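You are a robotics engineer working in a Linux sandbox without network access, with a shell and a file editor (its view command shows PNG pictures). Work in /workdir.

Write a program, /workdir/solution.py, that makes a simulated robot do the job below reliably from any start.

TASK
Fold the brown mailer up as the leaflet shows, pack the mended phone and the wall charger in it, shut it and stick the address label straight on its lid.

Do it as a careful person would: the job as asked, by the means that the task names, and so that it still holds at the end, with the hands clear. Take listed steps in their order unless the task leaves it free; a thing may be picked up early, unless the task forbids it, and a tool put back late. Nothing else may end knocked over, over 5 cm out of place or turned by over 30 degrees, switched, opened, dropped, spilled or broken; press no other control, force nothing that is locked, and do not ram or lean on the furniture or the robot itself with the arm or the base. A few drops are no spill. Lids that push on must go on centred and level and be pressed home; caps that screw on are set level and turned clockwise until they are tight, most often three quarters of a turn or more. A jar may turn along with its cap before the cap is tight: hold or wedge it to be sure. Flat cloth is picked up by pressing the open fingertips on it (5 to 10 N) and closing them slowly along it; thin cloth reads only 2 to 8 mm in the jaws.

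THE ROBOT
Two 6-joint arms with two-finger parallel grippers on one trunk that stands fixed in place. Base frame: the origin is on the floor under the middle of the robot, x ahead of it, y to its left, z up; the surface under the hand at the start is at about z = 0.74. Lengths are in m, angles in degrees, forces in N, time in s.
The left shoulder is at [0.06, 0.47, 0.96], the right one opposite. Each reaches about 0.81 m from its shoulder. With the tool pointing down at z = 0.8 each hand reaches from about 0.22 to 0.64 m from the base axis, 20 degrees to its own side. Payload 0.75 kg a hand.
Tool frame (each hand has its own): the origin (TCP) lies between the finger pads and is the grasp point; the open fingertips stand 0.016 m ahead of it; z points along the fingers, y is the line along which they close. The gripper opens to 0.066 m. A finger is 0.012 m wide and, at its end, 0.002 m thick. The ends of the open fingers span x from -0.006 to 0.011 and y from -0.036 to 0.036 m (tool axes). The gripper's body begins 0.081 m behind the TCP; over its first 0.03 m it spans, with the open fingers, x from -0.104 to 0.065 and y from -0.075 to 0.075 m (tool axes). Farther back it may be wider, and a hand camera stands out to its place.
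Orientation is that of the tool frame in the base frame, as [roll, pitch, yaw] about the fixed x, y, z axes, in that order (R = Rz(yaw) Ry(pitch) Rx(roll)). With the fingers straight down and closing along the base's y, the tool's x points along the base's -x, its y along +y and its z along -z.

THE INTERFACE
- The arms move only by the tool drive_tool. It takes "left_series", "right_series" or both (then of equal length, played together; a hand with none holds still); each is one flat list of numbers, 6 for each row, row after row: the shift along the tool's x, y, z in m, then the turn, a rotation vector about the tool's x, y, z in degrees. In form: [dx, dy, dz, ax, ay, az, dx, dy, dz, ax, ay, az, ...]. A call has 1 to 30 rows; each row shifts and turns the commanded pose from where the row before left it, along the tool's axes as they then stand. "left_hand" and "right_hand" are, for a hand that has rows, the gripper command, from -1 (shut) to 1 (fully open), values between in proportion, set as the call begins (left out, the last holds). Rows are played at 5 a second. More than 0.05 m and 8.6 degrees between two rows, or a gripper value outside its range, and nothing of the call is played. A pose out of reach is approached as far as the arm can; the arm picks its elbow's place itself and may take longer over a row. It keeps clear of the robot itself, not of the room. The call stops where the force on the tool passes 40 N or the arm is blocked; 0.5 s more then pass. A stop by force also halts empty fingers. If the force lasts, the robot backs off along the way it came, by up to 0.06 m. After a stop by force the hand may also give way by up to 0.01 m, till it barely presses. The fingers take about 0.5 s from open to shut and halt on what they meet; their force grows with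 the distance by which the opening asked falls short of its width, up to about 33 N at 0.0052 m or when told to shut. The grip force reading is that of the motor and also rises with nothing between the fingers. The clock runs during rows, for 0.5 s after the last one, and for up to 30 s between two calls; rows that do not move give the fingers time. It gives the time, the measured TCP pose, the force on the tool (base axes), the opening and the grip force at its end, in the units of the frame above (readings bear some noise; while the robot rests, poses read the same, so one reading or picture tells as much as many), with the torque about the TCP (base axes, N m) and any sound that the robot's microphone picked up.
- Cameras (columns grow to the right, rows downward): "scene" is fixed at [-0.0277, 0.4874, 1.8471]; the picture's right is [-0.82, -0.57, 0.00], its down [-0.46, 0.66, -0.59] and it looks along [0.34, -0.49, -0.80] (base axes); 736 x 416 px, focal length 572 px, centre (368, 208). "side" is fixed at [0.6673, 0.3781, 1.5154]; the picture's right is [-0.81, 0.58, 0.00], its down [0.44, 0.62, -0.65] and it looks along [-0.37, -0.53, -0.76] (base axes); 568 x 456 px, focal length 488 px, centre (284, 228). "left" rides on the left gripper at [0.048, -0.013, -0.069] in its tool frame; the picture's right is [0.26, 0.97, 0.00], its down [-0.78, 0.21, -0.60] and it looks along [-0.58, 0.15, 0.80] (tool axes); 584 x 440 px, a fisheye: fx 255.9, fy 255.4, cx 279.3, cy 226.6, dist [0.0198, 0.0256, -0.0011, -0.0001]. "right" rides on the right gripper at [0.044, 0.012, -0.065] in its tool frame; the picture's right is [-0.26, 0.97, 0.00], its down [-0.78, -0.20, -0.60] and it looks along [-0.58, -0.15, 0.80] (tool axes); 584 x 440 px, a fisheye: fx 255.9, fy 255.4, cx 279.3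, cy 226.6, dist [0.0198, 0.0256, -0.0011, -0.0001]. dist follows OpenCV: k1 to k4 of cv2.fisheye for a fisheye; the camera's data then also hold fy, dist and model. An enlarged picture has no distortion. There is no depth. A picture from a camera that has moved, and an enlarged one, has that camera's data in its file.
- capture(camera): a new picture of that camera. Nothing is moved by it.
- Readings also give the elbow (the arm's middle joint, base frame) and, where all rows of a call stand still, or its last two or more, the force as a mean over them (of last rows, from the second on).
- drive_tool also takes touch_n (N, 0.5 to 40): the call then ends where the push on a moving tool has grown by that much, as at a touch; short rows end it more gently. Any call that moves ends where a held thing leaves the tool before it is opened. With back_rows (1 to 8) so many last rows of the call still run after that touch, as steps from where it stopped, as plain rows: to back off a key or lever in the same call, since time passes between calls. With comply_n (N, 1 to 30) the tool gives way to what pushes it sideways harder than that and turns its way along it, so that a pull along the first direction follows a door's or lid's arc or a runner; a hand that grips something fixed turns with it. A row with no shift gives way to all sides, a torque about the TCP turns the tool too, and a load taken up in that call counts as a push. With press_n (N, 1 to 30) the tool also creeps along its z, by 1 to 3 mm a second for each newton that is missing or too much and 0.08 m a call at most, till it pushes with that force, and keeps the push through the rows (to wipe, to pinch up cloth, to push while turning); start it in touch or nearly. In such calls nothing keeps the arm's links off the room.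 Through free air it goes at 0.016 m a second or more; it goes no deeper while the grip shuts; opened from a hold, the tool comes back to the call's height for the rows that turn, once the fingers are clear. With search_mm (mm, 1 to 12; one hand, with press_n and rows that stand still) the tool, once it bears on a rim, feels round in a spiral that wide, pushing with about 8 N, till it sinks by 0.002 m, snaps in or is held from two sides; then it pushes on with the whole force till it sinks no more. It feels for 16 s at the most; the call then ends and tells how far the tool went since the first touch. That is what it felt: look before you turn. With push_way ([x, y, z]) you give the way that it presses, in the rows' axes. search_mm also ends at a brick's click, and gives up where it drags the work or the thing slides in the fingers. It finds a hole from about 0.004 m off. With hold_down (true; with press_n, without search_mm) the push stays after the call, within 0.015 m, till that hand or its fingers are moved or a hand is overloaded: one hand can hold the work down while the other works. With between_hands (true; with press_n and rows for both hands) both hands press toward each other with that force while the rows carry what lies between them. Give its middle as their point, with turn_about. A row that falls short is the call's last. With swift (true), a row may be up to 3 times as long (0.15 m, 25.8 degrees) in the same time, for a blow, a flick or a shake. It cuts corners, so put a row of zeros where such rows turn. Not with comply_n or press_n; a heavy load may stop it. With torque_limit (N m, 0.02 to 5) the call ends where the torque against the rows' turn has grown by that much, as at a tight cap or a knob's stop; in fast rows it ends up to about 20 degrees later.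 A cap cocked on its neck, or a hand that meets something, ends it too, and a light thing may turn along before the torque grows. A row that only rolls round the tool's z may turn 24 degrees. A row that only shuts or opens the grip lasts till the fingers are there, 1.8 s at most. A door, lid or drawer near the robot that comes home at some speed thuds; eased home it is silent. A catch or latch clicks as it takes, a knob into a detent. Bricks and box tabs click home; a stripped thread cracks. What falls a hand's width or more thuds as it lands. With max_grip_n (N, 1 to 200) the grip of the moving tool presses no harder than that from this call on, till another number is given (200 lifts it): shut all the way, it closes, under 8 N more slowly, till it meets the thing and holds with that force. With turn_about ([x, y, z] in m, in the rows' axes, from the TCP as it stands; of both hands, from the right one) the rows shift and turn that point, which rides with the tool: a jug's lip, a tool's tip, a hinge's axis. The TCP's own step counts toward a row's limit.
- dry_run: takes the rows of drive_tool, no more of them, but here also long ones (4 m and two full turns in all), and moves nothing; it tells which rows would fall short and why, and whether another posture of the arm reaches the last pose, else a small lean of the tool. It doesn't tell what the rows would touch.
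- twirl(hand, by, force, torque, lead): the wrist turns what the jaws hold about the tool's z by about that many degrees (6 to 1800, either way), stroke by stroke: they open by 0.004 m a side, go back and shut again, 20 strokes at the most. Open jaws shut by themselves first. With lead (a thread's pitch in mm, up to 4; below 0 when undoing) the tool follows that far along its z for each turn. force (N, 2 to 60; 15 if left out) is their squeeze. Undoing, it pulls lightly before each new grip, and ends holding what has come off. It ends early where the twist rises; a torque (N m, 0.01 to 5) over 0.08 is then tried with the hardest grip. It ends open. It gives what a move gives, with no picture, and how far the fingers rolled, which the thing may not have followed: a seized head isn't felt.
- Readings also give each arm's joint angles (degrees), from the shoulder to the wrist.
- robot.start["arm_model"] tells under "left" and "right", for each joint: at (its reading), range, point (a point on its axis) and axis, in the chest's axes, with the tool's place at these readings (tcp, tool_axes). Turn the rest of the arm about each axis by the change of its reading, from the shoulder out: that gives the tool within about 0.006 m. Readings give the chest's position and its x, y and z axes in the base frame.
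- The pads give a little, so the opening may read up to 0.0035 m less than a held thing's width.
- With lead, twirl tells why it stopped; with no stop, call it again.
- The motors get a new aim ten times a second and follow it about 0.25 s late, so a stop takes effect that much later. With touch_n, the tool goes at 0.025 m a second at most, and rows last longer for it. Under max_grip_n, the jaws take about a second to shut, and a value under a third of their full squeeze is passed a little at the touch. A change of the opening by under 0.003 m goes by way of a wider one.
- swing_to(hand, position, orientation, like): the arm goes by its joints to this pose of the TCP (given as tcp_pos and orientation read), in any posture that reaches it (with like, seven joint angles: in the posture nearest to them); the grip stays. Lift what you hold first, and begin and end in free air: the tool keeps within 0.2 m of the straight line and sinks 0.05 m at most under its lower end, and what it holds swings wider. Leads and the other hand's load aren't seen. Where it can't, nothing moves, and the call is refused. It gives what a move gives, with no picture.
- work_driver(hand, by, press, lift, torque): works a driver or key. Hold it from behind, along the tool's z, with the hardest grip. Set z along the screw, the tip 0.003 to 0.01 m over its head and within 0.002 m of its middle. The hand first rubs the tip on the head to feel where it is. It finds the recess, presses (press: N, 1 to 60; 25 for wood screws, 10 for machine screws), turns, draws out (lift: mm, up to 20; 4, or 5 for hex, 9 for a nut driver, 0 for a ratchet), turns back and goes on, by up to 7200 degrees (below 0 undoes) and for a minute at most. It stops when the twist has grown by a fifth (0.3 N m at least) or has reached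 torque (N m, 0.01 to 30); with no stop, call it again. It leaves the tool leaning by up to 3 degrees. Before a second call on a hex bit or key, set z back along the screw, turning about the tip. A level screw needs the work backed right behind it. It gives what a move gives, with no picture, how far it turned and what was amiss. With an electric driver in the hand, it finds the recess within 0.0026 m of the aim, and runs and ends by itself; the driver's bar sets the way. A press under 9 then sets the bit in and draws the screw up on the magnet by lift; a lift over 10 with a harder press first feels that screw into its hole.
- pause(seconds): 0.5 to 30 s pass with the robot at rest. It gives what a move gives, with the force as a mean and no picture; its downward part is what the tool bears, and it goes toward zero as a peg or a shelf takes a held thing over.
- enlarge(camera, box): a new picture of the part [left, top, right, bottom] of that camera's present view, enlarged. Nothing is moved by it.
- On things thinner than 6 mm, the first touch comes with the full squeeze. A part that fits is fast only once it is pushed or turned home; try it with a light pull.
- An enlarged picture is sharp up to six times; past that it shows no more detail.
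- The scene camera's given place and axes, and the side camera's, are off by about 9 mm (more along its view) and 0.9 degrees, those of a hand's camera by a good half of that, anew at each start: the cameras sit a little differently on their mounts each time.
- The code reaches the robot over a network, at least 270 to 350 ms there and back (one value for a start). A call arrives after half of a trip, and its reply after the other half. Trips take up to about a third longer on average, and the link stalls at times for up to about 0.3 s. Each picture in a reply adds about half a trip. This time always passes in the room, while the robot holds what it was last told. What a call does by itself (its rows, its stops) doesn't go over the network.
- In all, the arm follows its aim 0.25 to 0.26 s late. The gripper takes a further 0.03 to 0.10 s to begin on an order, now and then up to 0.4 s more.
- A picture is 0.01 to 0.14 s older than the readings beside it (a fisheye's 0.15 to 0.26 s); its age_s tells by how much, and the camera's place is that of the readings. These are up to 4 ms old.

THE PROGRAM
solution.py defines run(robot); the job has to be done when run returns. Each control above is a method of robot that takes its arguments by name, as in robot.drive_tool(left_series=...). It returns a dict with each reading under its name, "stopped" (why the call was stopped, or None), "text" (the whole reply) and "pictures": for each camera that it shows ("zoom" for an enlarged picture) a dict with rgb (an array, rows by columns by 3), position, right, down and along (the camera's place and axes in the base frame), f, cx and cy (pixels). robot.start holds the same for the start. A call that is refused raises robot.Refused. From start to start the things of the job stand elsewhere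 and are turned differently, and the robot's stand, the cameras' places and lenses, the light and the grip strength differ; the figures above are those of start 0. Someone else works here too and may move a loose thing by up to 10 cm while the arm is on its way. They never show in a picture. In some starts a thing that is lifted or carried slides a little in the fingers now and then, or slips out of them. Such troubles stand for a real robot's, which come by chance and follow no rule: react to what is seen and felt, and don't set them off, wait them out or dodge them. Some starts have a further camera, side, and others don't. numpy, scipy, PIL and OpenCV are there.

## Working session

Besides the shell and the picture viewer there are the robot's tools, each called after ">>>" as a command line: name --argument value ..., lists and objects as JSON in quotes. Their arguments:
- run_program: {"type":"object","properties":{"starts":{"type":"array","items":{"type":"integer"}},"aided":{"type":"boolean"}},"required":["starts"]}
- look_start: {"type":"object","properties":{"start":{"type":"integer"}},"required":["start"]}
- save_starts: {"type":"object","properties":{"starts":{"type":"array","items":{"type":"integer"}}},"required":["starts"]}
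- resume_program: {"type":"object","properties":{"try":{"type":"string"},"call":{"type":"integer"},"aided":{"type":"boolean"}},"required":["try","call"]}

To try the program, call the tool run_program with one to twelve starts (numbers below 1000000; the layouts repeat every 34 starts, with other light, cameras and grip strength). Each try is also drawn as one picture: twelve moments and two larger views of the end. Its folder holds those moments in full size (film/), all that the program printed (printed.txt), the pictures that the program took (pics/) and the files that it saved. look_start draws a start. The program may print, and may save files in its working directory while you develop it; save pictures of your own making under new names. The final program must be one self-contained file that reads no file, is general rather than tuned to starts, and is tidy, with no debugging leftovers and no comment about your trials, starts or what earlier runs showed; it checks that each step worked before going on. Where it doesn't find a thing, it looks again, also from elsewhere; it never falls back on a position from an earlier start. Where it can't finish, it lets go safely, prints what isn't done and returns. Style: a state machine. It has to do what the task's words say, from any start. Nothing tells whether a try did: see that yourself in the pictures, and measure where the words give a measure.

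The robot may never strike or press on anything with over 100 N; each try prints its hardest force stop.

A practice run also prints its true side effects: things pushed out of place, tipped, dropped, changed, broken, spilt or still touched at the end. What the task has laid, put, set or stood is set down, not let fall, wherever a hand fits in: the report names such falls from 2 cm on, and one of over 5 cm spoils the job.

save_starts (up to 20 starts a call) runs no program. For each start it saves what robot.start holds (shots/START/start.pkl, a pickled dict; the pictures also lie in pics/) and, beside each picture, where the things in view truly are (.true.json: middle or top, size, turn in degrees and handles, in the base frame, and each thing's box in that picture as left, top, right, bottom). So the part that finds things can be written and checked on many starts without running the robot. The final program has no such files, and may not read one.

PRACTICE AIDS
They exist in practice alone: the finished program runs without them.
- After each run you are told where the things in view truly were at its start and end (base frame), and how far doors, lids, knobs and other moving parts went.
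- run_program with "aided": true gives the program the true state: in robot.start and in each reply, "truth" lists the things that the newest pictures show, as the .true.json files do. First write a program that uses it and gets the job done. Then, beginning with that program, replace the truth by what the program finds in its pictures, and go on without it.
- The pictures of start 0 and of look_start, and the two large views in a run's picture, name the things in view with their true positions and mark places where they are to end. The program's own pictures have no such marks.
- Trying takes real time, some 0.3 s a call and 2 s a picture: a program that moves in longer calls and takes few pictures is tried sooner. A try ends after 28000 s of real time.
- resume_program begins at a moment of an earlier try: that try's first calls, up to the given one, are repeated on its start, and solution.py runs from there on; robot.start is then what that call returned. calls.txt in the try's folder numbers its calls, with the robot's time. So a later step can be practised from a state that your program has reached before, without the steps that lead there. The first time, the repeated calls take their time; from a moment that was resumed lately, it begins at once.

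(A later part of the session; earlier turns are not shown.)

```bash
cd /workdir; cat src/plan.py src/dev5.py src/truth5.py src/run5.py
```

```text
# ---------------------------------------------------------------- making room to work

PLACES = grid(np.arange(0.25, 0.425, 0.0125), np.arange(-0.26, 0.17, 0.02), np.arange(-135, -44, 5))
RESTS = grid(np.arange(0.22, 0.62, 0.02), np.arange(-0.5, 0.05, 0.02), np.arange(-180, 180, 30))
FLOOR = np.column_stack([PANELS['floor'].outline, np.zeros(4)])
AMPLE = 0.016
HALF_TURNS = (np.eye(4), np.diag([-1., -1, 1, 1]))
GOODS = ('phone', 'charger')
DRAG_SPOTS = ((115, 20), (115, -25), (105, 80), (100, 165), (58, 85), (58, 160), (58, 20))


def outline_points(folds):
    frames = np.array(list(panel_poses(folds).values()))
    return (np.einsum('nij,nj->ni', frames[RIM_PANEL, :3, :3], RIM) + frames[RIM_PANEL, :3, 3])[RIM_CREASE == 0][::3]


def footprint(name):
    return lattice(*np.outer(SIZES[name][:2], [-0.5, 0.5]), (0.008, 0.008), step=0.012)


class Planner(Sight):
    """Chooses places at which the hands can do a step, and moves the mailer and the goods there.

    A need is a hand, its pose in the frame of a thing and its opening."""

    def __init__(self, robot):
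        super().__init__(robot)
        self.holder, self.held, self.borrowed = None, None, None

    def card_margin(self, frames, but=(), off=()):
        """The room round the mailer at each of many frames; it is also to keep off open hands at the poses off."""
        edges = self.room.clearance(carried(frames, outline_points(self.folds)), but).min(1)
        margin = np.minimum(edges, self.room.support(carried(frames, FLOOR)).min(1))
        for T in off:
            k = np.flatnonzero(margin > -0.01)
            X = carried(frames[k], card_points(np.eye(4), self.folds)[::5])
            margin[k] = np.minimum(margin[k], hand_distance(T, OPEN, X.reshape(-1, 3)).reshape(X.shape[:2]).min(1).clip(0.018) - 0.013)
        return margin

    def hand_margin(self, frames, needs, margin=AMPLE, but=()):
        """The room that the needs leave, at most the given margin, for each of many frames."""
        frames = np.array(frames)
        margin = np.minimum(margin, np.full(len(frames), AMPLE))
        for side, T, _ in needs:
            k = np.flatnonzero(margin > -0.01)
            if len(k):
                margin[k] = np.minimum(margin[k], (self.arm[side].ease(frames[k] @ T) - 4) * 0.002)
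            if T[2, 3] < 0.004:
                margin[k] = np.minimum(margin[k], self.room.support(carried(frames[k], apply(T, FINGERTIPS))).min(1))
        for side, T, gap in needs:
            k = np.flatnonzero(margin > -0.01)
            X = carried(frames[k], hand_points(T, gap))
            stand = np.maximum(X[..., 0] - STAND_FRONT - 0.004, X[..., 2] - STAND_TOP).min(1)
            margin[k] = np.min([margin[k], 2 * stand, self.room.clearance(X, but).min(1) - 0.003], axis=0)
        return margin

    def best_place(self, ways, but=(), off=(), across=False):
        """Of several ways, each a list of needs, the one with most room; the place for it and its margin."""
        here = where(self.box)
        places = np.vstack([here, PLACES])
        frames = frames_at(places)
        card = np.minimum(self.card_margin(frames, but, off), AMPLE)
        tight = max(0, 0.004 - self.card_margin(frames[:1], but)[0])
        held = [self.grasp(self.holder)] if self.holder else []
        for f in (1, 0.8, 0.6, 0.4, 0.2):
            k = 1 + np.flatnonzero(card[1:] > -0.01)
            passing = frames_at(here + f * (places[k] - here))
            card[k] = np.minimum(card[k], 3 * (self.card_margin(passing, but) + tight))
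            if f in (1, 0.6):
                card[k] = self.hand_margin(passing, held, card[k], but)
        cost = 0.03 * np.linalg.norm((places - here) * [1, 1, 0.002], axis=1) + 1e-4 * np.abs(places[:, 2] + 90)
        cost[0] -= 0.007
        margins = np.array([self.hand_margin(frames, needs, card, but) for needs in ways.values()])
        if across:
            margins = np.minimum(margins, [0.001 * (25 - SIGN[side] * (places[:, 2] + 90)).clip(1) for side, _ in ways])
        scores = np.minimum(margins, 10 * margins) - cost - 0.001 * np.arange(len(ways))[:, None]
        way, k = np.unravel_index(scores.argmax(), scores.shape)
        return list(ways)[way], frames[k] if k else None, margins[way, k]

    def make_room(self, ways, off=(), across=False):
        """Move the mailer to where one of the ways can be done. Gives that way.

        across: the hand is to push across its arm, which is soft that way, rather than along it."""
        for _ in range(6):
            way, place, margin = self.best_place(ways, (), off, across)
            if margin < 0.0049 and set(GOODS) & set(self.room.things):
                other_way, other_place, wider = self.best_place(ways, GOODS, (), across)
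                if wider > margin + 0.005:
                    end = self.box if other_place is None else other_place
                    self.clear_away(np.vstack([card_points(between(self.box, end, f), self.folds) for f in np.linspace(0, 1, 5)]
                                              + [hand_points(end @ T, gap) for _, T, gap in ways[other_way]]))
            print('room',way,None if place is None else where(place)*[1e3,1e3,1],round(margin*1000))  #dev
            if margin < -0.004:
                raise Trouble('there is no room to work')
            if place is None:
                return way
            if not self.holder and self.folds['front'] > 65 and self.folds['lid'] < 60:
                holds = [(s, holding(s, self.folds['front'], u), 0.036) for u in (45, 0, -45) for s in SIDES]
                self.take_hold(*self.roomiest(holds, [self.box, place], [1, 0.2])[0][:2])
                continue
            self.move(place)
            if self.hand_margin([self.box], ways[way], self.card_margin(self.box[None], (), off))[0] > min(0.005, margin - 0.003):
                return way
        raise Trouble('the mailer does not go where it is put')

    # ---- moving the mailer

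    def grasp(self, side):
        return side, inv(self.box) @ self.arm[side].T, self.arm[side].gap

    def look(self, *creases, near=None):
        super().look(*creases, near=near)
        self.held = self.grasp(self.holder)[1] if self.holder else None

    def follow(self):
        """The mailer has gone along with the hand that holds it."""
        self.box = on_table(*where(self.arm[self.holder].T @ inv(self.held)))

    def roomiest(self, needs, frames, weights=1):
        """Of several needs, the one with most room at all the frames, and its margin; earlier ones are liked better."""
        margins = np.array([(AMPLE + (self.hand_margin(frames, [need]) - AMPLE) * weights).min() for need in needs])
        k = np.argmax(np.minimum(margins, 10 * margins) - 0.001 * np.arange(len(needs)))
        return needs[k], margins[k]

    def reach(self, side, T, gap):
        """Travel to a pose in the mailer's frame, and make sure that the mailer is still there."""
        before = self.box
        self.travel(side, self.box @ T, gap)
        if not self.holder:
            self.look(near=side)
            if np.divide(apart(before, self.box), (0.012, 4)).max() > 1:
                raise Trouble('the mailer has been moved')

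    def press(self, force, *needs):
        """Set fingertips on the card and bear down."""
        for side, T, gap in needs:
            self.reach(side, raised(T, 18), gap)
        self.go({side: [self.box @ raised(T, h) for h in (6, 2, -1.5)] for side, T, _ in needs}, step=0.005)
        self.bear_down(force, *(side for side, _, _ in needs))

    def carry(self, sides, place, weight, friction):
        """Move the hands that are on the mailer so that it comes to a place."""
        grasps = {s: inv(self.box) @ self.arm[s].goal for s in sides}
        pull = {s: (place @ T - self.box @ T)[:3, 3] for s, T in grasps.items()}
        self.go({}, force={s: friction * d / (np.linalg.norm(d) + 0.01) - weight * UP for s, d in pull.items()})
        self.go({s: [between(self.box, place, f) @ T for f in (0.25, 0.5, 0.75, 1)] for s, T in grasps.items()}, step=0.013, turn=4)
        self.box = place
        self.settle(*sides, within=0.004, tries=2)

    def move(self, place):
        """Take the mailer to a place, or as far toward it as there is room: by its front wall, or by pressing on it."""
        if self.holder:
            self.park(OTHER[self.holder], beside=place)
            self.relax(self.holder)
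            self.carry([self.holder], place, 1, 0)
            return self.look()
        if self.folds['lid'] > 60:
            choices = [[(s, hand(s, [0, 0, 61], (10, 0), 180, low=True), 0.06) for s in BOTH]]
        else:
            spots = DRAG_SPOTS[:None if self.folds['back'] < 8 else 2]
            choices = [[(s, on_card(s, u, v, (20, lean)), 0) for u, v in spots for lean in (-10, 15)] for s in SIDES]
        for part in (1, 0.6, 0.3):
            frames = [between(self.box, place, part * f) for f in (0, 0.5, 1)]
            needs, margins = zip(*(self.roomiest(choice, frames) for choice in choices))
            if min(margins) > 0:
                break
        sides = [side for side, _, _ in needs]
        self.park(*SIDES)
        self.press(6, *needs)
        for _ in range(3):
            self.carry(sides, frames[-1], 6, 3 / len(sides))
            self.look()
            if np.divide(apart(self.box, frames[-1]), (0.004, 2)).max() < 1:
                break
        self.lift_off(*sides)
        self.park(*sides)
        self.look()

    def take_hold(self, side, T):
        self.park(OTHER[side])
        self.reach(side, backed(T, 50), 0.036)
        self.work(side, [T], step=0.015)
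        self.settle(side, within=0.002)
        if self.close(side, 0, wait=4) < 0.0008:
            raise Trouble('the front wall is not between the fingers')
        self.holder, self.folds['front'] = side, 90
        self.look()

    def hold(self, side, u=45, lean=25):
        """Have the front wall between the fingers of this hand."""
        if self.holder == side and apart(self.grasp(side)[1], holding(side, 90, u, lean))[0] < 0.015:
            return
        self.make_room({side: [(side, holding(side, 80, u, lean), 0.036)]})
        self.let_go()
        self.take_hold(side, holding(side, self.folds['front'], u, lean))

    def let_go(self):
        side, self.holder = self.holder, None
        if side:
            self.relax(side)
            self.close(side, 0.036)
            self.back_off(side)
            self.park(side)
            self.look('front')

    # ---- moving the goods

    def grip_margin(self, name, frames, lean, mailer=True):
        """The room for the hand to grip a thing at each of many frames; the mailer may be left out."""
        margin = self.hand_margin(frames, [('right', gripping(lean, z), OPEN) for z in (5, 50)], but=[name])
        card, k = card_points(self.box, self.folds), np.flatnonzero(margin > -0.01)
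        if mailer and len(k):
            X = carried(np.array(frames)[k], np.vstack([hand_points(gripping(lean, z), OPEN)[::2] for z in (5, 50)]))
            near = cKDTree(card[card[:, 2] > TABLE + 0.006]).query(X, distance_upper_bound=0.04)[0]
            margin[k] = np.minimum(margin[k], near.min(1) - 0.014)
        return margin

    def grips(self, name, mailer=True):
        """The ways to pick a thing up: for each lean of the hand that has room, the frame in which to grip it."""
        frames = [self.room.things[name] @ turn for turn in HALF_TURNS]
        margins = {lean: self.grip_margin(name, frames, lean, mailer) for lean in (8, -8, 20, -20)}
        return {lean: frames[margin.argmax()] for lean, margin in margins.items() if margin.max() > 0.002}

    def rest_margin(self, name, frames):
        """The room round a thing at each of many frames."""
        rim = carried(frames, footprint(name))
        card = cKDTree(card_points(self.box, self.folds)[:, :2]).query(rim[..., :2])[0] - 0.008
        return np.min([self.room.support(rim) - 0.006, self.room.clearance(rim, [name]), card], axis=0).min(1)

    def fetch(self, name):
        """Slide a thing that cannot be gripped where it lies to a spot nearby where it can."""
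        here = where(self.room.things[name])
        shifts = grid(np.arange(-0.12, 0.121, 0.012), np.arange(-0.12, 0.121, 0.012), [0])
        margin = np.max([self.grip_margin(name, frames_at(here + shifts) @ turn, 8) for turn in HALF_TURNS], axis=0)
        margin = np.min([margin] + [self.rest_margin(name, frames_at(here + f * shifts)) + 0.02 * (1 - f) for f in (0.3, 0.6, 1)], axis=0)
        shift = shifts[np.argmax(margin - 0.05 * np.linalg.norm(shifts, axis=1))]
        print('fetch',name,here*[1e3,1e3,1],shift*1e3,round(margin.max()*1000))  #dev
        ends = [on_table(*here[:2] + d, -90) for d in (0, shift[:2])]
        top = SIZES[name][2] * 1000
        tips = [('right', hand('right', [0, 0, top], lean, low=True), 0) for lean in ((10, 0), (0, 25), (35, -30))]
        T = max(tips, key=lambda need: self.hand_margin(ends, [need], but=[name]).min())[1]
        self.travel('right', raised(ends[0] @ T, 20), 0)
        self.settle('right', within=0.003)
        self.go({'right': [raised(ends[0] @ T, h) for h in (5, -1)]}, step=0.005)
        self.go({}, force={'right': 20 * shift - 4 * UP}, wait=1)
        self.go({'right': raised(ends[1] @ T, -1)}, step=0.01)
        self.lift_off('right')
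        self.room.things[name] = on_table(*here + shift)
        self.park('right')
        raise Again

    def pick(self, name, lean):
        arm = self.arm['right']
        frame = self.grips(name)[lean]
        self.travel('right', frame @ gripping(lean, 45), OPEN)
        self.settle('right', within=0.003)
        found = self.find(name, near='right')
        found = min((found @ turn for turn in HALF_TURNS), key=lambda F: apart(F, frame)[1])
        if np.divide(apart(found, frame), (0.015, 12)).max() > 1:
            raise Trouble(f'the {name} has been moved')
        self.go({'right': found @ gripping(lean, 25)})
        self.settle('right', within=0.0015)
        self.go({'right': found @ gripping(lean, 5)}, step=0.008)
        if abs(self.close('right', 0, wait=5) - SIZES[name][1]) > 0.007:
            raise Trouble(f'the {name} is not between the fingers')
        self.borrowed, arm.load = ('right', arm.goal), (inv(arm.goal) @ self.room.things.pop(name), SIZES[name])

    def put(self, name, T, height):
        """Set the held thing down from above, so that the hand ends at a pose."""
        self.go({'right': raised(self.arm['right'].goal, height)}, step=0.015)
        self.travel('right', raised(T, height))
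        self.settle('right', within=0.002)
        self.go({'right': raised(T, 22)}, step=0.015)
        self.go({'right': T}, step=0.006, wait=1)
        if abs(self.arm['right'].gap - SIZES[name][1]) > 0.007:
            raise Slipped(f'the {name} has slipped out')
        self.close('right', min(OPEN, self.arm['right'].gap + 0.007), wait=3)
        self.borrowed = None
        self.go({'right': raised(T, 20)}, step=0.008)
        self.go({'right': raised(T, height + 10)})

    def clear_away(self, used):
        """If one of the goods lies near these points, set it aside."""
        used = used[used[:, 2] < TABLE + 0.04]
        away = {name: block_distance(T, SIZES[name], used).min() for name, T in self.room.things.items() if name in GOODS}
        name = min(away, key=away.get)
        if away[name] > 0.012:
            return
        self.let_go()
        self.find(name)
        lean = next(iter(self.grips(name)), None)
        if lean is None:
            self.fetch(name)
        frames = frames_at(RESTS)
        margin = np.minimum(self.grip_margin(name, frames, lean), self.rest_margin(name, frames) - 0.008)
        free = cKDTree(used[:, :2]).query(carried(frames, footprint(name))[..., :2])[0].min(1)
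        k = np.argmax(np.minimum(free, 0.1) + 20 * np.minimum(margin, 0.006))
        print('aside',name,RESTS[k],free[k],margin[k])  #dev
        if margin[k] > 0 and free[k] > max(away[name], 0) + 0.006:
            self.pick(name, lean)
            self.put(name, frames[k] @ gripping(lean, 5.5), 30)
            self.room.things[name] = frames[k]
            self.park('right')
            raise Again

import pickle,zlib,time,traceback,sys
np.set_printoptions(precision=1,suppress=True,linewidth=170)
_out=[]; _print=print
def print(*a): _out.append(' '.join(str(x) for x in a))
SHORT={'back wall':'back','front wall':'front','tuck flap':'tuck','lid':'lid'}
for _n in SIDES: SHORT.update({_n+' '+a:_n+' '+b for a,b in (('outer wall','outer'),('wall top','top'),('inner wall','inner'),('front ear','front ear'),('back ear','back ear'),('lid wing','wing'))})
LONG={'phone':'mended phone','charger':'wall charger','label':'address label'}
def abbr(k): return k.replace('left ','L').replace('right ','R').replace('front ear','fear').replace('back ear','bear')
class Spy:
    def __init__(s,robot):
        s.r=robot; s.start=robot.start; s.Refused=robot.Refused; s.truth={}; s.when={}; s.n=0; s.t=0; s.note(robot.start); s.snaps={}; s.looks=[]; s.log=[]
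        if 'arm_model' not in s.start: s.start={**s.start,**pickle.loads(zlib.decompress(RESUME[2]))}
    def note(s,r):
        for t in r.get('truth') or []: n=t['name'].replace('brown mailer ',''); s.truth[n]=t; s.when[n]=s.n
        if 't' in r: s.t=r['t']
        for k in r:
            if 'sound' in k or 'heard' in k: print(f'  #{s.n} SOUND',r[k])
        if r.get('stopped'): print(f'  #{s.n} STOP',r['stopped'][:90])
    def __getattr__(s,n):
        def f(**k):
            r=getattr(s.r,n)(**k); s.n+=1; s.note(r); s.log.append((s.n,n,k,{a:b for a,b in r.items() if a not in('pictures','text','truth')})); return r
        return f
    def ang(s,since=-1): return {SHORT[k]:v['now'] for k,v in s.truth.items() if k in SHORT and s.when[k]>=since}
    def box(s):
        m=s.truth['brown mailer']; A=[];Bp=[]; last=max(s.when[n] for n in s.truth if n in SHORT or n=='brown mailer')
        for n,t in s.truth.items():
            if s.when[n]<last: continue
            sg=-1 if 'left' in n else 1; n=n.replace('left ','').replace('right ','')
            c={'outer wall':(88.3,0),'back wall':(0,51.5),'front wall':(0,-51.5)}.get(n)
            if c: A.append((sg*c[0]/1000,c[1]/1000)); Bp.append(t['pivot'][:2])
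            if n=='brown mailer': A.append((0,0)); Bp.append(t['centre'][:2])
        if len(A)<3: return on_table(*m['centre'][:2],m['yaw'])
        A=np.array(A)@[1,1j];Bp=np.array(Bp)@[1,1j]; a=np.angle(np.sum((Bp-Bp.mean())*np.conj(A-A.mean()))); t=Bp.mean()-A.mean()*np.exp(1j*a)
        return on_table(t.real,t.imag,np.degrees(a))
    def thing(s,n): t=s.truth[LONG[n]]; return on_table(*t['centre'][:2],t['yaw'])
_Job=Job
class Job(_Job):
    def __init__(s,robot):
        _Job.__init__(s,robot); s.D=np.eye(4); s.shown={}; s.now='survey'
        if RESUME:
            d=pickle.loads(zlib.decompress(RESUME[1])); robot.n=RESUME[0]; robot.truth=d.pop('truth'); robot.when=dict.fromkeys(robot.truth,0); robot.note(robot.start)
            for h,a in d.pop('arms').items(): s.arm[h].__dict__.update(a)
            things=d.pop('things'); s.__dict__.update(d); s.room=Room(*s.relief,things)
        s.aided=bool(robot.truth)
    def snap(s):
        if s.room: s.robot.snaps[s.robot.n]=zlib.compress(pickle.dumps({**{k:v for k,v in s.__dict__.items() if k not in ('arm','robot','room','cameras')},'truth':s.robot.truth,'things':s.room.things,
            'arms':{h:{k:v for k,v in a.__dict__.items() if k!='chain'} for h,a in s.arm.items()}}))
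    def picture(s,name,data):
        p=_Job.picture(s,name,data); p.n=s.robot.n; p.meta={k:v for k,v in data.items() if k!='rgb'}; return p
    def keep(s,kind,P,**k):
        r=s.robot; t={'box':s.D@r.box(),'folds':r.ang(),'fresh':list(r.ang(P[0].n)),'things':{n:r.truth.get(l) for n,l in LONG.items()},'D':s.D,'tilt':r.truth['brown mailer']['tilt']} if s.aided else None
        r.looks.append(dict(kind=kind,state=s.now,pics=[(p.n,p.name,p.q,p.T,np.float32(p.balls),p.meta) for p in P],box=s.box,folds=dict(s.folds),truth=t,holder=s.holder,
            things=dict(s.room.things) if s.room else {},hands={h:(a.T,a.gap) for h,a in s.arm.items()},**k))
    def calibrate(s,P):
        n=_Job.calibrate(s,P)
        if s.aided: s.D=s.box@inv(s.robot.box())
        print('cal',n,s.trusted,(where(s.box)-where(inv(s.D)@s.box))*[1e3,1e3,1]); s.keep('cal',P); return n
    def st(s,tag='',*hs):
        o=''; r=s.robot; s.snap()
        for h in hs or SIDES:
            a=s.arm[h]; g=(inv(s.box)@a.goal)[:3,3]*1000; p=(inv(s.box)@a.T)[:3,3]*1000
            o+=f" {h[0]} {p[0]:.0f},{p[1]:.0f},{p[2]:.0f} e({p[0]-g[0]:.0f},{p[1]-g[1]:.0f},{p[2]-g[2]:.0f}) g{a.gap*1000:.1f}/{a.squeeze:.0f}"
        print(f" #{r.n} {abbr(tag)}{o}",s.news())
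    def news(s):
        if not s.aided: return ''
        r=s.robot; D=where(inv(s.box)@s.D@r.box())*[1e3,1e3,1]; tilt=r.truth['brown mailer']['tilt']; new={k:v for k,v in r.ang().items() if abs(v-s.shown.get(k,0))>2}; s.shown.update(new)
        return (f"box({D[0]:.0f},{D[1]:.0f},{D[2]:.0f}{',t%d'%tilt if tilt else ''}) " if abs(D).max()>1.5 or tilt else '')+' '.join(f"{abbr(k)}={v:.0f}" for k,v in new.items())
    def find_all(s,P):
        th={n:s.D@s.robot.thing(n) for n in LONG}; th['feeder']=th['label']@pose([0,.045,0]); return th
    def find(s,name,near=None):
        P=s.pictures_of(apply(s.room.things[name],footprint(name))+SIZES[name]*UP); s.keep('find',P,name=name,near=near)
        T=s.room.things[name]=s.D@s.robot.thing(name)
        if name=='label': s.room.things['feeder']=T@pose([0,.045,0])
        return T
    def label_in_hand(s,grip):
        P=s.pictures_of(apply(s.box@LABEL_SPOT,footprint('label'))); s.keep('inhand',P,grip=grip); t=s.robot.truth['address label']
        print('inhand',apply(inv(s.arm['left'].T@label_in_fingers(grip))@s.D,t['centre'])*1000,t['yaw']-where(inv(s.D)@s.box)[2]); return np.eye(4)
    def check_label(s):
        P=s.pictures_of(apply(s.box@LABEL_SPOT,footprint('label'))); s.keep('stuck',P); t=s.robot.truth['address label']
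        print('label',apply(inv(s.robot.box()),t['centre'])*1000,t['yaw']-where(s.robot.box())[2],t['size'])
    def check_packed(s,name,T):
        P=s.pictures_of(apply(T,footprint(name))); s.keep('packed',P,name=name,T=T); t=s.robot.truth[LONG[name]]
        print('packed',apply(inv(s.robot.box()),t['centre'])*1000,round(t['yaw']-where(s.robot.box())[2]),t['tilt'])
def _look(s,*creases,near=None):
    P=s.pictures_of(card_points(s.box,s.folds)); s.keep('look',P,creases=creases,near=near); n=s.news()
    if n: print(f'  #{s.robot.n} look',n)
    s.box=s.D@s.robot.box(); s.folds.update(s.robot.ang(P[0].n))
Sight.look=_look
def _wrap(name):
    f=getattr(Job,name)
    def g(s):
        if name!='recover': s.now=name; s.snap(); print(f'== #{s.robot.n} t{s.robot.t:.0f} {name}')
        if name==STOP: raise SystemExit
        try: return f(s)
        except (Trouble,s.robot.Refused) as e: print('  !!',[(x.name,x.lineno) for x in traceback.extract_tb(e.__traceback__)][1:4],s.news()); raise
    setattr(Job,name,g)
for _n in 'survey clear_table stand_front stand_back fold_ears fold_sides fold_wings fold_tuck pack shut stick_label press_label recover'.split(): _wrap(_n)
if RESUME: Job.survey=lambda s:START or s.now
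_Room=Room.__init__
def _room(s,table,heights,things): _Room(s,table,heights,things); JOBS[-1].relief=table,np.float16(heights)
Room.__init__=_room; JOBS=[]; _ji=Job.__init__
def _jinit(s,robot): JOBS.append(s); _ji(s,robot)
Job.__init__=_jinit; _run=run
def run(robot):
    robot=Spy(robot)
    try: _run(robot); print(f'== #{robot.n} t{robot.t:.0f} end',{abbr(k):round(v) for k,v in robot.ang().items()})
    except SystemExit: pass
    except Exception: print([(f.name,f.lineno) for f in traceback.extract_tb(sys.exc_info()[2])][1:],repr(sys.exc_info()[1])[:200])
    finally:
        keep={k:v for k,v in robot.start.items() if k in('arm_model','chest position')}; keep['pictures']={c:{**v,'rgb':v['rgb']*0} for c,v in JOBS[-1].cameras.items()}
        pickle.dump((robot.log,robot.looks),open('log.pkl','wb')); pickle.dump((robot.snaps,zlib.compress(pickle.dumps(keep))),open('snaps.pkl','wb')); open('out.txt','w').write('\n'.join(_out)+'\n')
```

```bash
cd /workdir; grep -n "def lever" -A48 src_ctx8/job.py; grep -n "def across_ear" -A16 src_ctx8/poses.py; cat exp/slit.py; ls exp; grep -n "def raise_front" -A45 src_ctx7/job.py;  grep -n "def crease_back" -A40 src_ctx7/job.py
```

```text
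57:    def lever(self, wall):
58-        """Grip an ear by its edges, with one fingertip in the slit beside it, and turn it about its wall's crease."""
59-        side, *grip = self.make_room({(s, u, spin): [(s, across_ear(s, wall, u, spin, a), OPEN) for a in (-1, 25, 54)]
60-                                      for u in (97, -97) for spin in (0, 180) for s in BOTH})
61-        at = lambda *args, **more: across_ear(side, wall, *grip, *args, **more)
62-        self.park(OTHER[side])
63-        self.reach(side, at(z=18 + 59 * sind(self.folds[wall])), OPEN)
64-        self.work(side, [at(z=16)], step=0.015)
65-        self.work(side, [at(z=7)], step=0.004)
66-        self.settle(side)
67-        self.work(side, [at()], step=0.003)
68-        self.bear_down(13, side)
69-        gap = self.close(side, 0.04, 18, wait=7) * 1000
70-        v = 50.5 + (66 - gap) / 2
71-        self.st('squeezed', side)  #dev
72-        self.work(side, [at(a, 2, v, gap) for a in range(6, 55, 6)], (0, 0, -6), sliding=True)
73-        self.st('turned', side)  #dev
74-        self.work(side, [at(54, 3, v - 4)], (0, 0, 0), OPEN, wait=1, sliding=True)
75-        self.work(side, [at(54, 7, v - 14), at(45, 50, v - 30)], step=0.015, sliding=True)
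76-        self.st('left', side)  #dev
77-        self.folds[wall] = 0.62 * (self.folds[wall] + 39)
78-
79-    def stand_front(self):
80-        """Push the front wall over, with the floor held down, so far that it stays upright."""
81-        floor = lambda s: (s, on_card(s, 50, 32, (22, 0)), 0)
82-        side = self.make_room({s: [floor(OTHER[s]), (s, before_front(s, 35), 0), (s, on_front(s, 155), 0)] for s in BOTH})
83-        other = OTHER[side]
84-        self.let_go()
85-        self.park(side)
86-        self.press(16, floor(other))
87-        start = self.folds['front']
88-        self.travel(side, self.box @ raised(before_front(side, start), 45), 0)
89-        self.work(side, [before_front(side, start)], step=0.015)
90-        self.settle(side, within=0.002)
91-        for a in (a for a in (60, 90, 120, 140, 150, 155) if a > start):
92-            push = 2.5 * self.box[:3, :3] @ [0, sind(a), cosd(a)]
93-            self.go({side: [self.box @ on_front(side, x) for x in np.linspace(start, a, 4)[1:]]}, step=0.012,
94-                    force={side: push, other: -16 * UP - push * [0.3, 0.3, 0]})
95-            start = a
96-        self.st('front')  #dev
97-        self.go({side: [self.box @ on_front(side, a) for a in np.linspace(155, 70, 8)]}, force={side: np.zeros(3), other: -16 * UP})
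98-        self.work(side, [raised(on_front(side, 70), 40)])
99-        self.folds['front'] = 80
100-        self.lift_off(other)
101-        self.park(other, side)
102-        self.expect(72, 'front')
103-        return 'stand_back'
104-
105-    def stand_back(self):
40:def across_ear(side, wall, u, spin, lean=-1, z=1, v=50.5, gap=66):
41-    """The open hand across an ear of this wall, turned about the fingertip that stands at the wall's crease."""
42-    return hand(side, [u, WALLS[wall] * v, z], (0, -WALLS[wall] * lean), spin, (0, -WALLS[wall]), gap)
43-
44-
45-def before_front(side, a):
46-    return hand(side, [25, -75.5 - 59 * cosd(a), max(8, 59 * sind(a) - 18)], (22, 0))
47-
48-
49-def on_front(side, a):
50-    return touching(side, 'front', (25, -96), {'front': a}, (22, np.interp(a, [40, 100], [0, -5])), -90)
51-
52-
53-def behind_back(side, a):
54-    """Shut fingers under the lid, then ever nearer to the back crease as the wall goes over."""
55-    r, lean = np.interp(a, [85, 140, 146], [180, 65, 50]), (np.interp(a, [70, 125], [58, 20]), np.interp(a, [70, 110], [0, 10]))
56-    return hand(side, [np.interp(a, [85, 140], [45, 10]), 51.5 + r * cosd(a) + 6 * sind(a), r * sind(a) - 3 * cosd(a)], lean)

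def _slit(self):
    self.look('front')
    side, u = self.make_room({(s, u): [(s, across_front(s, u, a), OPEN) for a in (-3.5, 25, 53)] for u in (97, -97) for s in BOTH})
    arm = self.arm[side]
    at = lambda *args, **more: across_front(side, u, *args, **more)
    self.park(OTHER[side])
    for S, tilt, N in ((200, -2, 15), (20, -2, 15), (200, 0, 15), (20, 0, 10), (200, -3.5, 15), (20, -3.5, 15)):
        print('VARIANT', S, tilt, N)
        try:
            self.look()
            self.reach(side, at(tilt, z=18, v=-50.5), OPEN)
            self.work(side, [at(tilt, z=7, v=-50.5)], step=0.004)
            self.settle(side)
            self.work(side, [at(tilt, v=-50.5)], step=0.003)
            self.bear_down(N, side)
            self.st('landed', side)
            self.close(side, 0.042, S, wait=7)
            gap = arm.gap * 1000
            self.st('squeezed', side)
            v = -50.5 - (66 - gap) / 2
            self.work(side, [at(a, v=v, gap=gap) for a in (4, 10)], sliding=True)
            self.st('10', side)
            self.work(side, [at(a, v=v, gap=gap) for a in (15, 20)], sliding=True)
            self.st('20', side)
            self.work(side, [at(a, v=v, gap=gap) for a in (14, 7, tilt)], sliding=True)
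            self.relax(side)
            self.close(side, OPEN)
            self.lift_off(side)
        except Trouble as e:
            print('trouble', e)
            self.recover()
    raise SystemExit
Job.raise_front = _slit
e1.py
e10.py
e11.py
e2.py
e3.py
e4.py
e5.py
e6.py
e7.py
e8.py
e9.py
f1.py
f2.py
f3.py
f4.py
slit.py
46:    def raise_front(self):
47-        """Grip the flat front wall between its crease and its edge, lever it up and pinch it."""
48-        self.look('front')
49-        side, u = self.make_room({(s, u): [(s, across_front(s, u, a), OPEN) for a in (-3.5, 25, 53)]
50-                                  for u in (25, 60, -25, -60) for s in BOTH})
51-        arm = self.arm[side]
52-        at = lambda *args, **more: across_front(side, u, *args, **more)
53-        self.park(OTHER[side])
54-        self.reach(side, at(z=18 + 59 * sind(self.folds['front']), v=-51.3), OPEN)
55-        self.work(side, [at(z=16, v=-51.3)], step=0.015)
56-        self.work(side, [at(z=7, v=-51.3)], step=0.004)
57-        self.settle(side)
58-        self.work(side, [at(v=-51.3)], step=0.003)
59-        self.bear_down(17 if self.folds['front'] < 20 else 10, side)
60-        if self.folds['front'] > 20:
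61-            self.close(side, 0.042, 7, wait=7)
62-        elif self.close(side, 0.045, 15, wait=7) > 0.058:
63-            self.close(side, 0.045, 25, wait=4)
64-            self.close(side, 0.045, 15)
65-        for _ in range(4):
66-            gap = arm.gap * 1000
67-            self.st('squeezed', side)  #dev
68-            if gap < 46:
69-                break
70-            self.work(side, [at(a, gap=gap) for a in range(3, 28, 6)])
71-            if arm.gap * 1000 < gap - 6:
72-                self.close(side, OPEN)
73-                raise Slipped('the front wall has slipped')
74-            self.work(side, [at(a, gap=gap) for a in range(33, 54, 5)], (0, 0, -12), turn=6)
75-            self.st('turned', side)  #dev
76-            self.work(side, [at(53, v=-51.5)], (0, 0, -10), OPEN, wait=1, sliding=True)
77-            self.work(side, [at(a, v=-51.5) for a in range(45, -1, -5)], turn=6)
78-            self.close(side, 0.042, 7, wait=7)
79-        self.close(side, 0.036, 7)
80-        self.bear_down(3, side)
81-        if not 0.0008 < self.close(side, 0, wait=5) < 0.008:
82-            raise Slipped('the front wall is not between the fingers')
83-        self.folds['front'], self.holder = 90, side
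84-        self.box = self.box @ pose([0, (inv(self.box) @ arm.T)[1, 3] + 0.0515, 0])
85-        self.expect(70, 'front')
86-        return 'crease_back'
87-
88-    def crease_back(self):
89-        """With the back wall held flat, tip the floor up by the front wall."""
90-        if not self.holder:
91-            return 'raise_front'
88:    def crease_back(self):
89-        """With the back wall held flat, tip the floor up by the front wall."""
90-        if not self.holder:
91-            return 'raise_front'
92-        side, other = self.holder, OTHER[self.holder]
93-        grasp = self.grasp(side)[1]
94-        spot = (other, on_card(other, max(45, 20 - SIGN[side] * grasp[0, 3] * 1000), 95, (28, 8)), 0)
95-        self.make_room({side: [spot] + [(side, tipping(grasp, a), 0) for a in (40, 84)]})
96-        grasp = self.grasp(side)[1]
97-        self.press(12, spot)
98-        self.work(side, [tipping(grasp, a) for a in [*range(4, 85, 8), 70, 55, 40]], (0, 0, 0), step=0.016)
99-        self.st('tipped')  #dev
100-        self.relax(other)
101-        self.go({other: self.box @ hand(other, [120, 60, 110], (28, 0)), side: self.box @ tipping(grasp, 20)}, step=0.02)
102-        self.work(side, [tipping(grasp, a) for a in (10, 0)], step=0.016)
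103-        self.folds['back'] = 39
104-        self.park(other)
105-        self.expect(22, 'back')
106-        return 'stand_front'
107-
108-    def stand_front(self):
109-        """Push the front wall over, with the floor held down, so far that it stays upright."""
110-        floor = lambda s: (s, on_card(s, 50, 32, (22, 0)), 0)
111-        self.folds['front'] = min(self.folds['front'], 46) if self.holder else self.folds['front']
112-        side = self.make_room({s: [floor(OTHER[s]), (s, before_front(s, 35), 0), (s, on_front(s, 155), 0)] for s in BOTH})
113-        other = OTHER[side]
114-        self.let_go()
115-        self.press(16, floor(other))
116-        start = self.folds['front']
117-        self.travel(side, self.box @ raised(before_front(side, start), 45), 0)
118-        self.work(side, [before_front(side, start)], step=0.015)
119-        self.settle(side, within=0.002)
120-        for a in (a for a in (60, 90, 120, 140, 150, 155) if a > start):
121-            push = 2.5 * self.box[:3, :3] @ [0, sind(a), cosd(a)]
122-            self.go({side: [self.box @ on_front(side, x) for x in np.linspace(start, a, 4)[1:]]}, step=0.012,
123-                    force={side: push, other: -16 * UP - push * [0.3, 0.3, 0]})
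124-            start = a
125-        self.st('front')  #dev
126-        self.go({side: [self.box @ on_front(side, a) for a in np.linspace(155, 70, 8)]}, force={side: np.zeros(3), other: -16 * UP})
127-        self.work(side, [raised(on_front(side, 70), 40)])
128-        self.folds['front'] = 80
```

```bash
cd /workdir; cat runs/073_*/out.txt | cut -c1-150 | head -120
```

```text
== #0 t0 survey
cal 11 ['scene', 'side'] [0.1 0.7 0.2]
== #62 t96 clear_table
== #62 t96 raise_front
room ('right', 97) [350. -60. -80.] 16
  #85 look box(-0,-3,0) 
VARIANT 200 -2 15
 #96 landed r 97,-83,-0 e(-0,1,-0) g66.1/0 
 #97 squeezed r 96,-83,1 e(-1,0,0) g45.1/10 box(-0,3,-1) 
 #98 10 r 96,-81,5 e(-1,2,-0) g41.6/0 box(-0,3,-1) 
 #99 20 r 96,-80,8 e(-1,2,-1) g41.3/0 box(-0,3,-1) 
VARIANT 20 -2 15
 #117 landed r 97,-84,0 e(0,-1,-0) g65.8/0 
 #118 squeezed r 97,-84,-1 e(0,-1,-1) g51.9/19 box(2,-1,-1) 
 #119 10 r 98,-84,3 e(1,-1,-3) g51.7/19 box(1,-2,-0) front=10
 #120 20 r 98,-83,8 e(1,-1,-2) g51.2/18 box(1,-2,-0) front=19
VARIANT 200 0 15
  #129 look box(5,5,-0,t5) front=3
  #134 look box(1,2,1,t3) 
 #138 landed r 97,-83,-1 e(0,0,-3) g65.8/0 box(0,4,1) 
 #139 squeezed r 97,-82,-1 e(0,1,-2) g51.7/33 
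 #140 10 r 97,-82,3 e(0,1,-3) g51.7/32 box(0,-2,1) front=12
 #141 20 r 98,-81,8 e(1,1,-3) g51.6/32 box(-0,-3,1) front=21
VARIANT 20 0 10
  #150 look box(2,1,-0,t4) front=4 Rfear=-2
  #155 look box(1,4,1,t3) Router=-2
 #159 landed r 97,-83,-1 e(0,0,-3) g65.5/0 box(0,4,1) Router=-0 Rfear=-0
 #160 squeezed r 97,-81,-1 e(0,2,-3) g51.9/19 
 #161 10 r 97,-82,3 e(0,1,-3) g51.7/19 box(0,-2,1) front=14
 #162 20 r 97,-81,8 e(0,1,-2) g51.6/18 box(0,-3,1) front=23
VARIANT 200 -3.5 15
  #171 look box(5,-2,1,t4) front=5 Router=-2 Rfear=-2
  #176 look box(2,2,1,t4) 
 #182 landed r 97,-83,0 e(-0,-0,1) g65.6/0 box(0,4,0,t1) 
 #183 squeezed r 97,-90,-0 e(-0,-7,0) g51.4/32 box(1,-10,0,t1) Router=-0 Rfear=-0
 #184 10 r 97,-90,4 e(-0,-7,-2) g51.2/31 box(0,-10,1) front=18
 #185 20 r 96,-87,8 e(-1,-5,-2) g51.2/32 box(-1,-9,1) front=27 Rfear=-2
VARIANT 20 -3.5 15
  #194 look box(2,-4,1,t5) front=6 Router=-2
  #199 look box(2,1,1,t4) 
 #203 landed r 96,-82,1 e(-1,1,1) g65.7/0 box(-0,4,1,t1) 
 #204 squeezed r 96,-89,-0 e(-1,-6,0) g51.5/18 box(-0,-9,0,t1) Router=-0
 #205 10 r 96,-89,4 e(-1,-5,-2) g51.5/18 box(-1,-9,1) front=18
 #206 20 r 96,-86,8 e(-1,-4,-2) g51.5/17 box(-2,-8,2) front=28
== #0 t0 survey
cal 11 ['scene', 'side'] [-4.5  1.2  0.1]
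== #58 t95 clear_table
fetch charger [ 525.8 -125.5   90.1] [-36. -12.   0.] 16
== #68 t141 clear_table
aside charger [   0.4   -0.3 -180. ] 0.10588125496239027 0.013960030005024894
== #87 t178 clear_table
== #87 t178 raise_front
room ('left', 97) [ 300.   20. -120.] 6
  #112 look box(2,3,5) 
room ('left', 97) [ 300.   20. -120.] 6
VARIANT 200 -2 15
 #147 landed l -97,-82,-0 e(0,1,-0) g66.0/0 
 #148 squeezed l -97,-82,-0 e(-0,1,-0) g51.4/30 
 #149 10 l -98,-81,6 e(-1,2,-0) g51.4/30 box(-0,-2,-0) front=11
 #150 20 l -98,-80,10 e(-1,2,0) g51.4/30 box(1,-3,-1) front=21
VARIANT 20 -2 15
  #159 look box(-0,4,-1) front=4
 #168 landed l -95,-82,-0 e(2,1,-1) g65.5/0 
 #169 squeezed l -95,-82,-1 e(2,2,-1) g51.3/20 
 #170 10 l -96,-82,3 e(1,1,-3) g51.5/20 front=12
 #171 20 l -96,-81,7 e(1,1,-3) g51.8/20 front=22
VARIANT 200 0 15
  #180 look box(-1,5,0,t4) Lfear=-2 front=4
  #185 look box(-2,-0,0,t3) Louter=-2
 #191 landed l -97,-84,-1 e(0,-0,-3) g65.0/0 box(-2,4,0) Louter=0 Lfear=-0
 #192 squeezed l -96,-82,-1 e(1,1,-3) g51.6/31 box(-3,-1,0) 
 #193 10 l -97,-82,3 e(-0,1,-3) g51.4/31 box(-1,-3,-0) front=13
 #194 20 l -97,-81,7 e(-0,1,-3) g51.9/30 box(-1,-3,-1) front=22
VARIANT 20 0 10
  #203 look box(-1,4,-0,t4) Louter=-2 Lfear=-2 front=5
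  #208 look box(1,2,-0,t3) 
 #213 landed l -97,-83,-2 e(-0,0,-3) g65.3/0 box(-3,4,-0) Louter=-0 Lfear=-0
 #214 squeezed l -97,-83,-2 e(-0,0,-3) g52.0/19 box(-3,-3,-0) 
 #215 10 l -98,-83,3 e(-1,-0,-3) g51.6/19 box(-2,-3,-1) front=14
 #216 20 l -98,-82,8 e(-1,-0,-3) g51.5/18 box(-2,-3,-1) front=24
VARIANT 200 -3.5 15
  #225 look box(-5,2,-0,t4) Louter=-2 Lfear=-3 front=6
  #230 look box(-1,3,0,t4) 
 #236 landed l -98,-85,0 e(-1,-2,1) g65.8/0 box(-1,-2,-3,t1) Ltop=3 Linner=2
 #237 squeezed l -98,-92,-1 e(-1,-8,-0) g52.1/33 box(-1,-15,-2,t1) Louter=1 Lfear=0
 #238 10 l -98,-88,3 e(-1,-5,-3) g52.0/33 box(-0,-12,-3) front=17
 #239 20 l -99,-84,8 e(-2,-2,-3) g52.1/33 box(-0,-10,-3) Lfear=-2 front=26
VARIANT 20 -3.5 15
  #248 look box(-1,-2,-2,t5) Louter=-3 Ltop=-2 Linner=-2 front=6
  #253 look box(0,4,-0,t3) 
 #259 landed l -95,-85,-0 e(2,-2,0) g65.3/0 box(-0,2,0,t1) Louter=-0 Ltop=2 Linner=2
 #260 squeezed l -95,-92,-1 e(2,-8,-0) g51.7/18 box(0,-11,-0) 
 #261 10 l -97,-87,3 e(-0,-4,-3) g51.7/18 box(-0,-9,-1) front=18
 #262 20 l -98,-84,8 e(-1,-2,-2) g51.7/20 box(-1,-7,-1) front=27
== #0 t0 survey
cal 11 ['scene', 'side'] [-2.   0.3 -0.3]
== #60 t97 clear_table
aside charger [ 0.3 -0.3  0. ] 0.12670966082739415 0.008398251056671142
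== #83 t173 clear_table
== #83 t173 raise_front
room ('left', 97) [ 300.   60. -130.] 6
  #109 look box(-9,5,9) 
VARIANT 200 -2 15
 #124 landed l -98,-83,0 e(-1,1,0) g65.9/0 
 #125 squeezed l -97,-82,1 e(-0,1,1) g46.8/17 box(0,3,1) 
 #126 10 l -97,-81,5 e(-0,2,-0) g41.6/0 
 #127 20 l -97,-80,9 e(-0,2,-1) g40.6/0 
VARIANT 20 -2 15
 #147 landed l -97,-82,0 e(-0,2,0) g65.4/0 
 #148 squeezed l -97,-81,1 e(0,2,0) g53.2/19 
 #149 10 l -97,-81,6 e(0,3,0) g51.5/19 front=12
 #150 20 l -97,-79,11 e(0,3,0) g51.3/18 box(1,-2,-1) front=21
VARIANT 200 0 15
  #159 look front=4
 #169 landed l -96,-84,2 e(1,-0,0) g65.4/0 
 #170 squeezed l -97,-84,-1 e(-0,-0,-2) g51.4/30 box(-1,-2,1,t1) 
 #171 10 l -97,-84,4 e(-0,-0,-2) g51.4/30 box(-1,-3,0) front=11
 #172 20 l -97,-82,8 e(-0,-0,-2) g51.5/30 box(-1,-3,-0) front=20
VARIANT 20 0 10
  #181 look box(-1,0,-1,t4) front=4 Louter=-2 Lfear=-3
```

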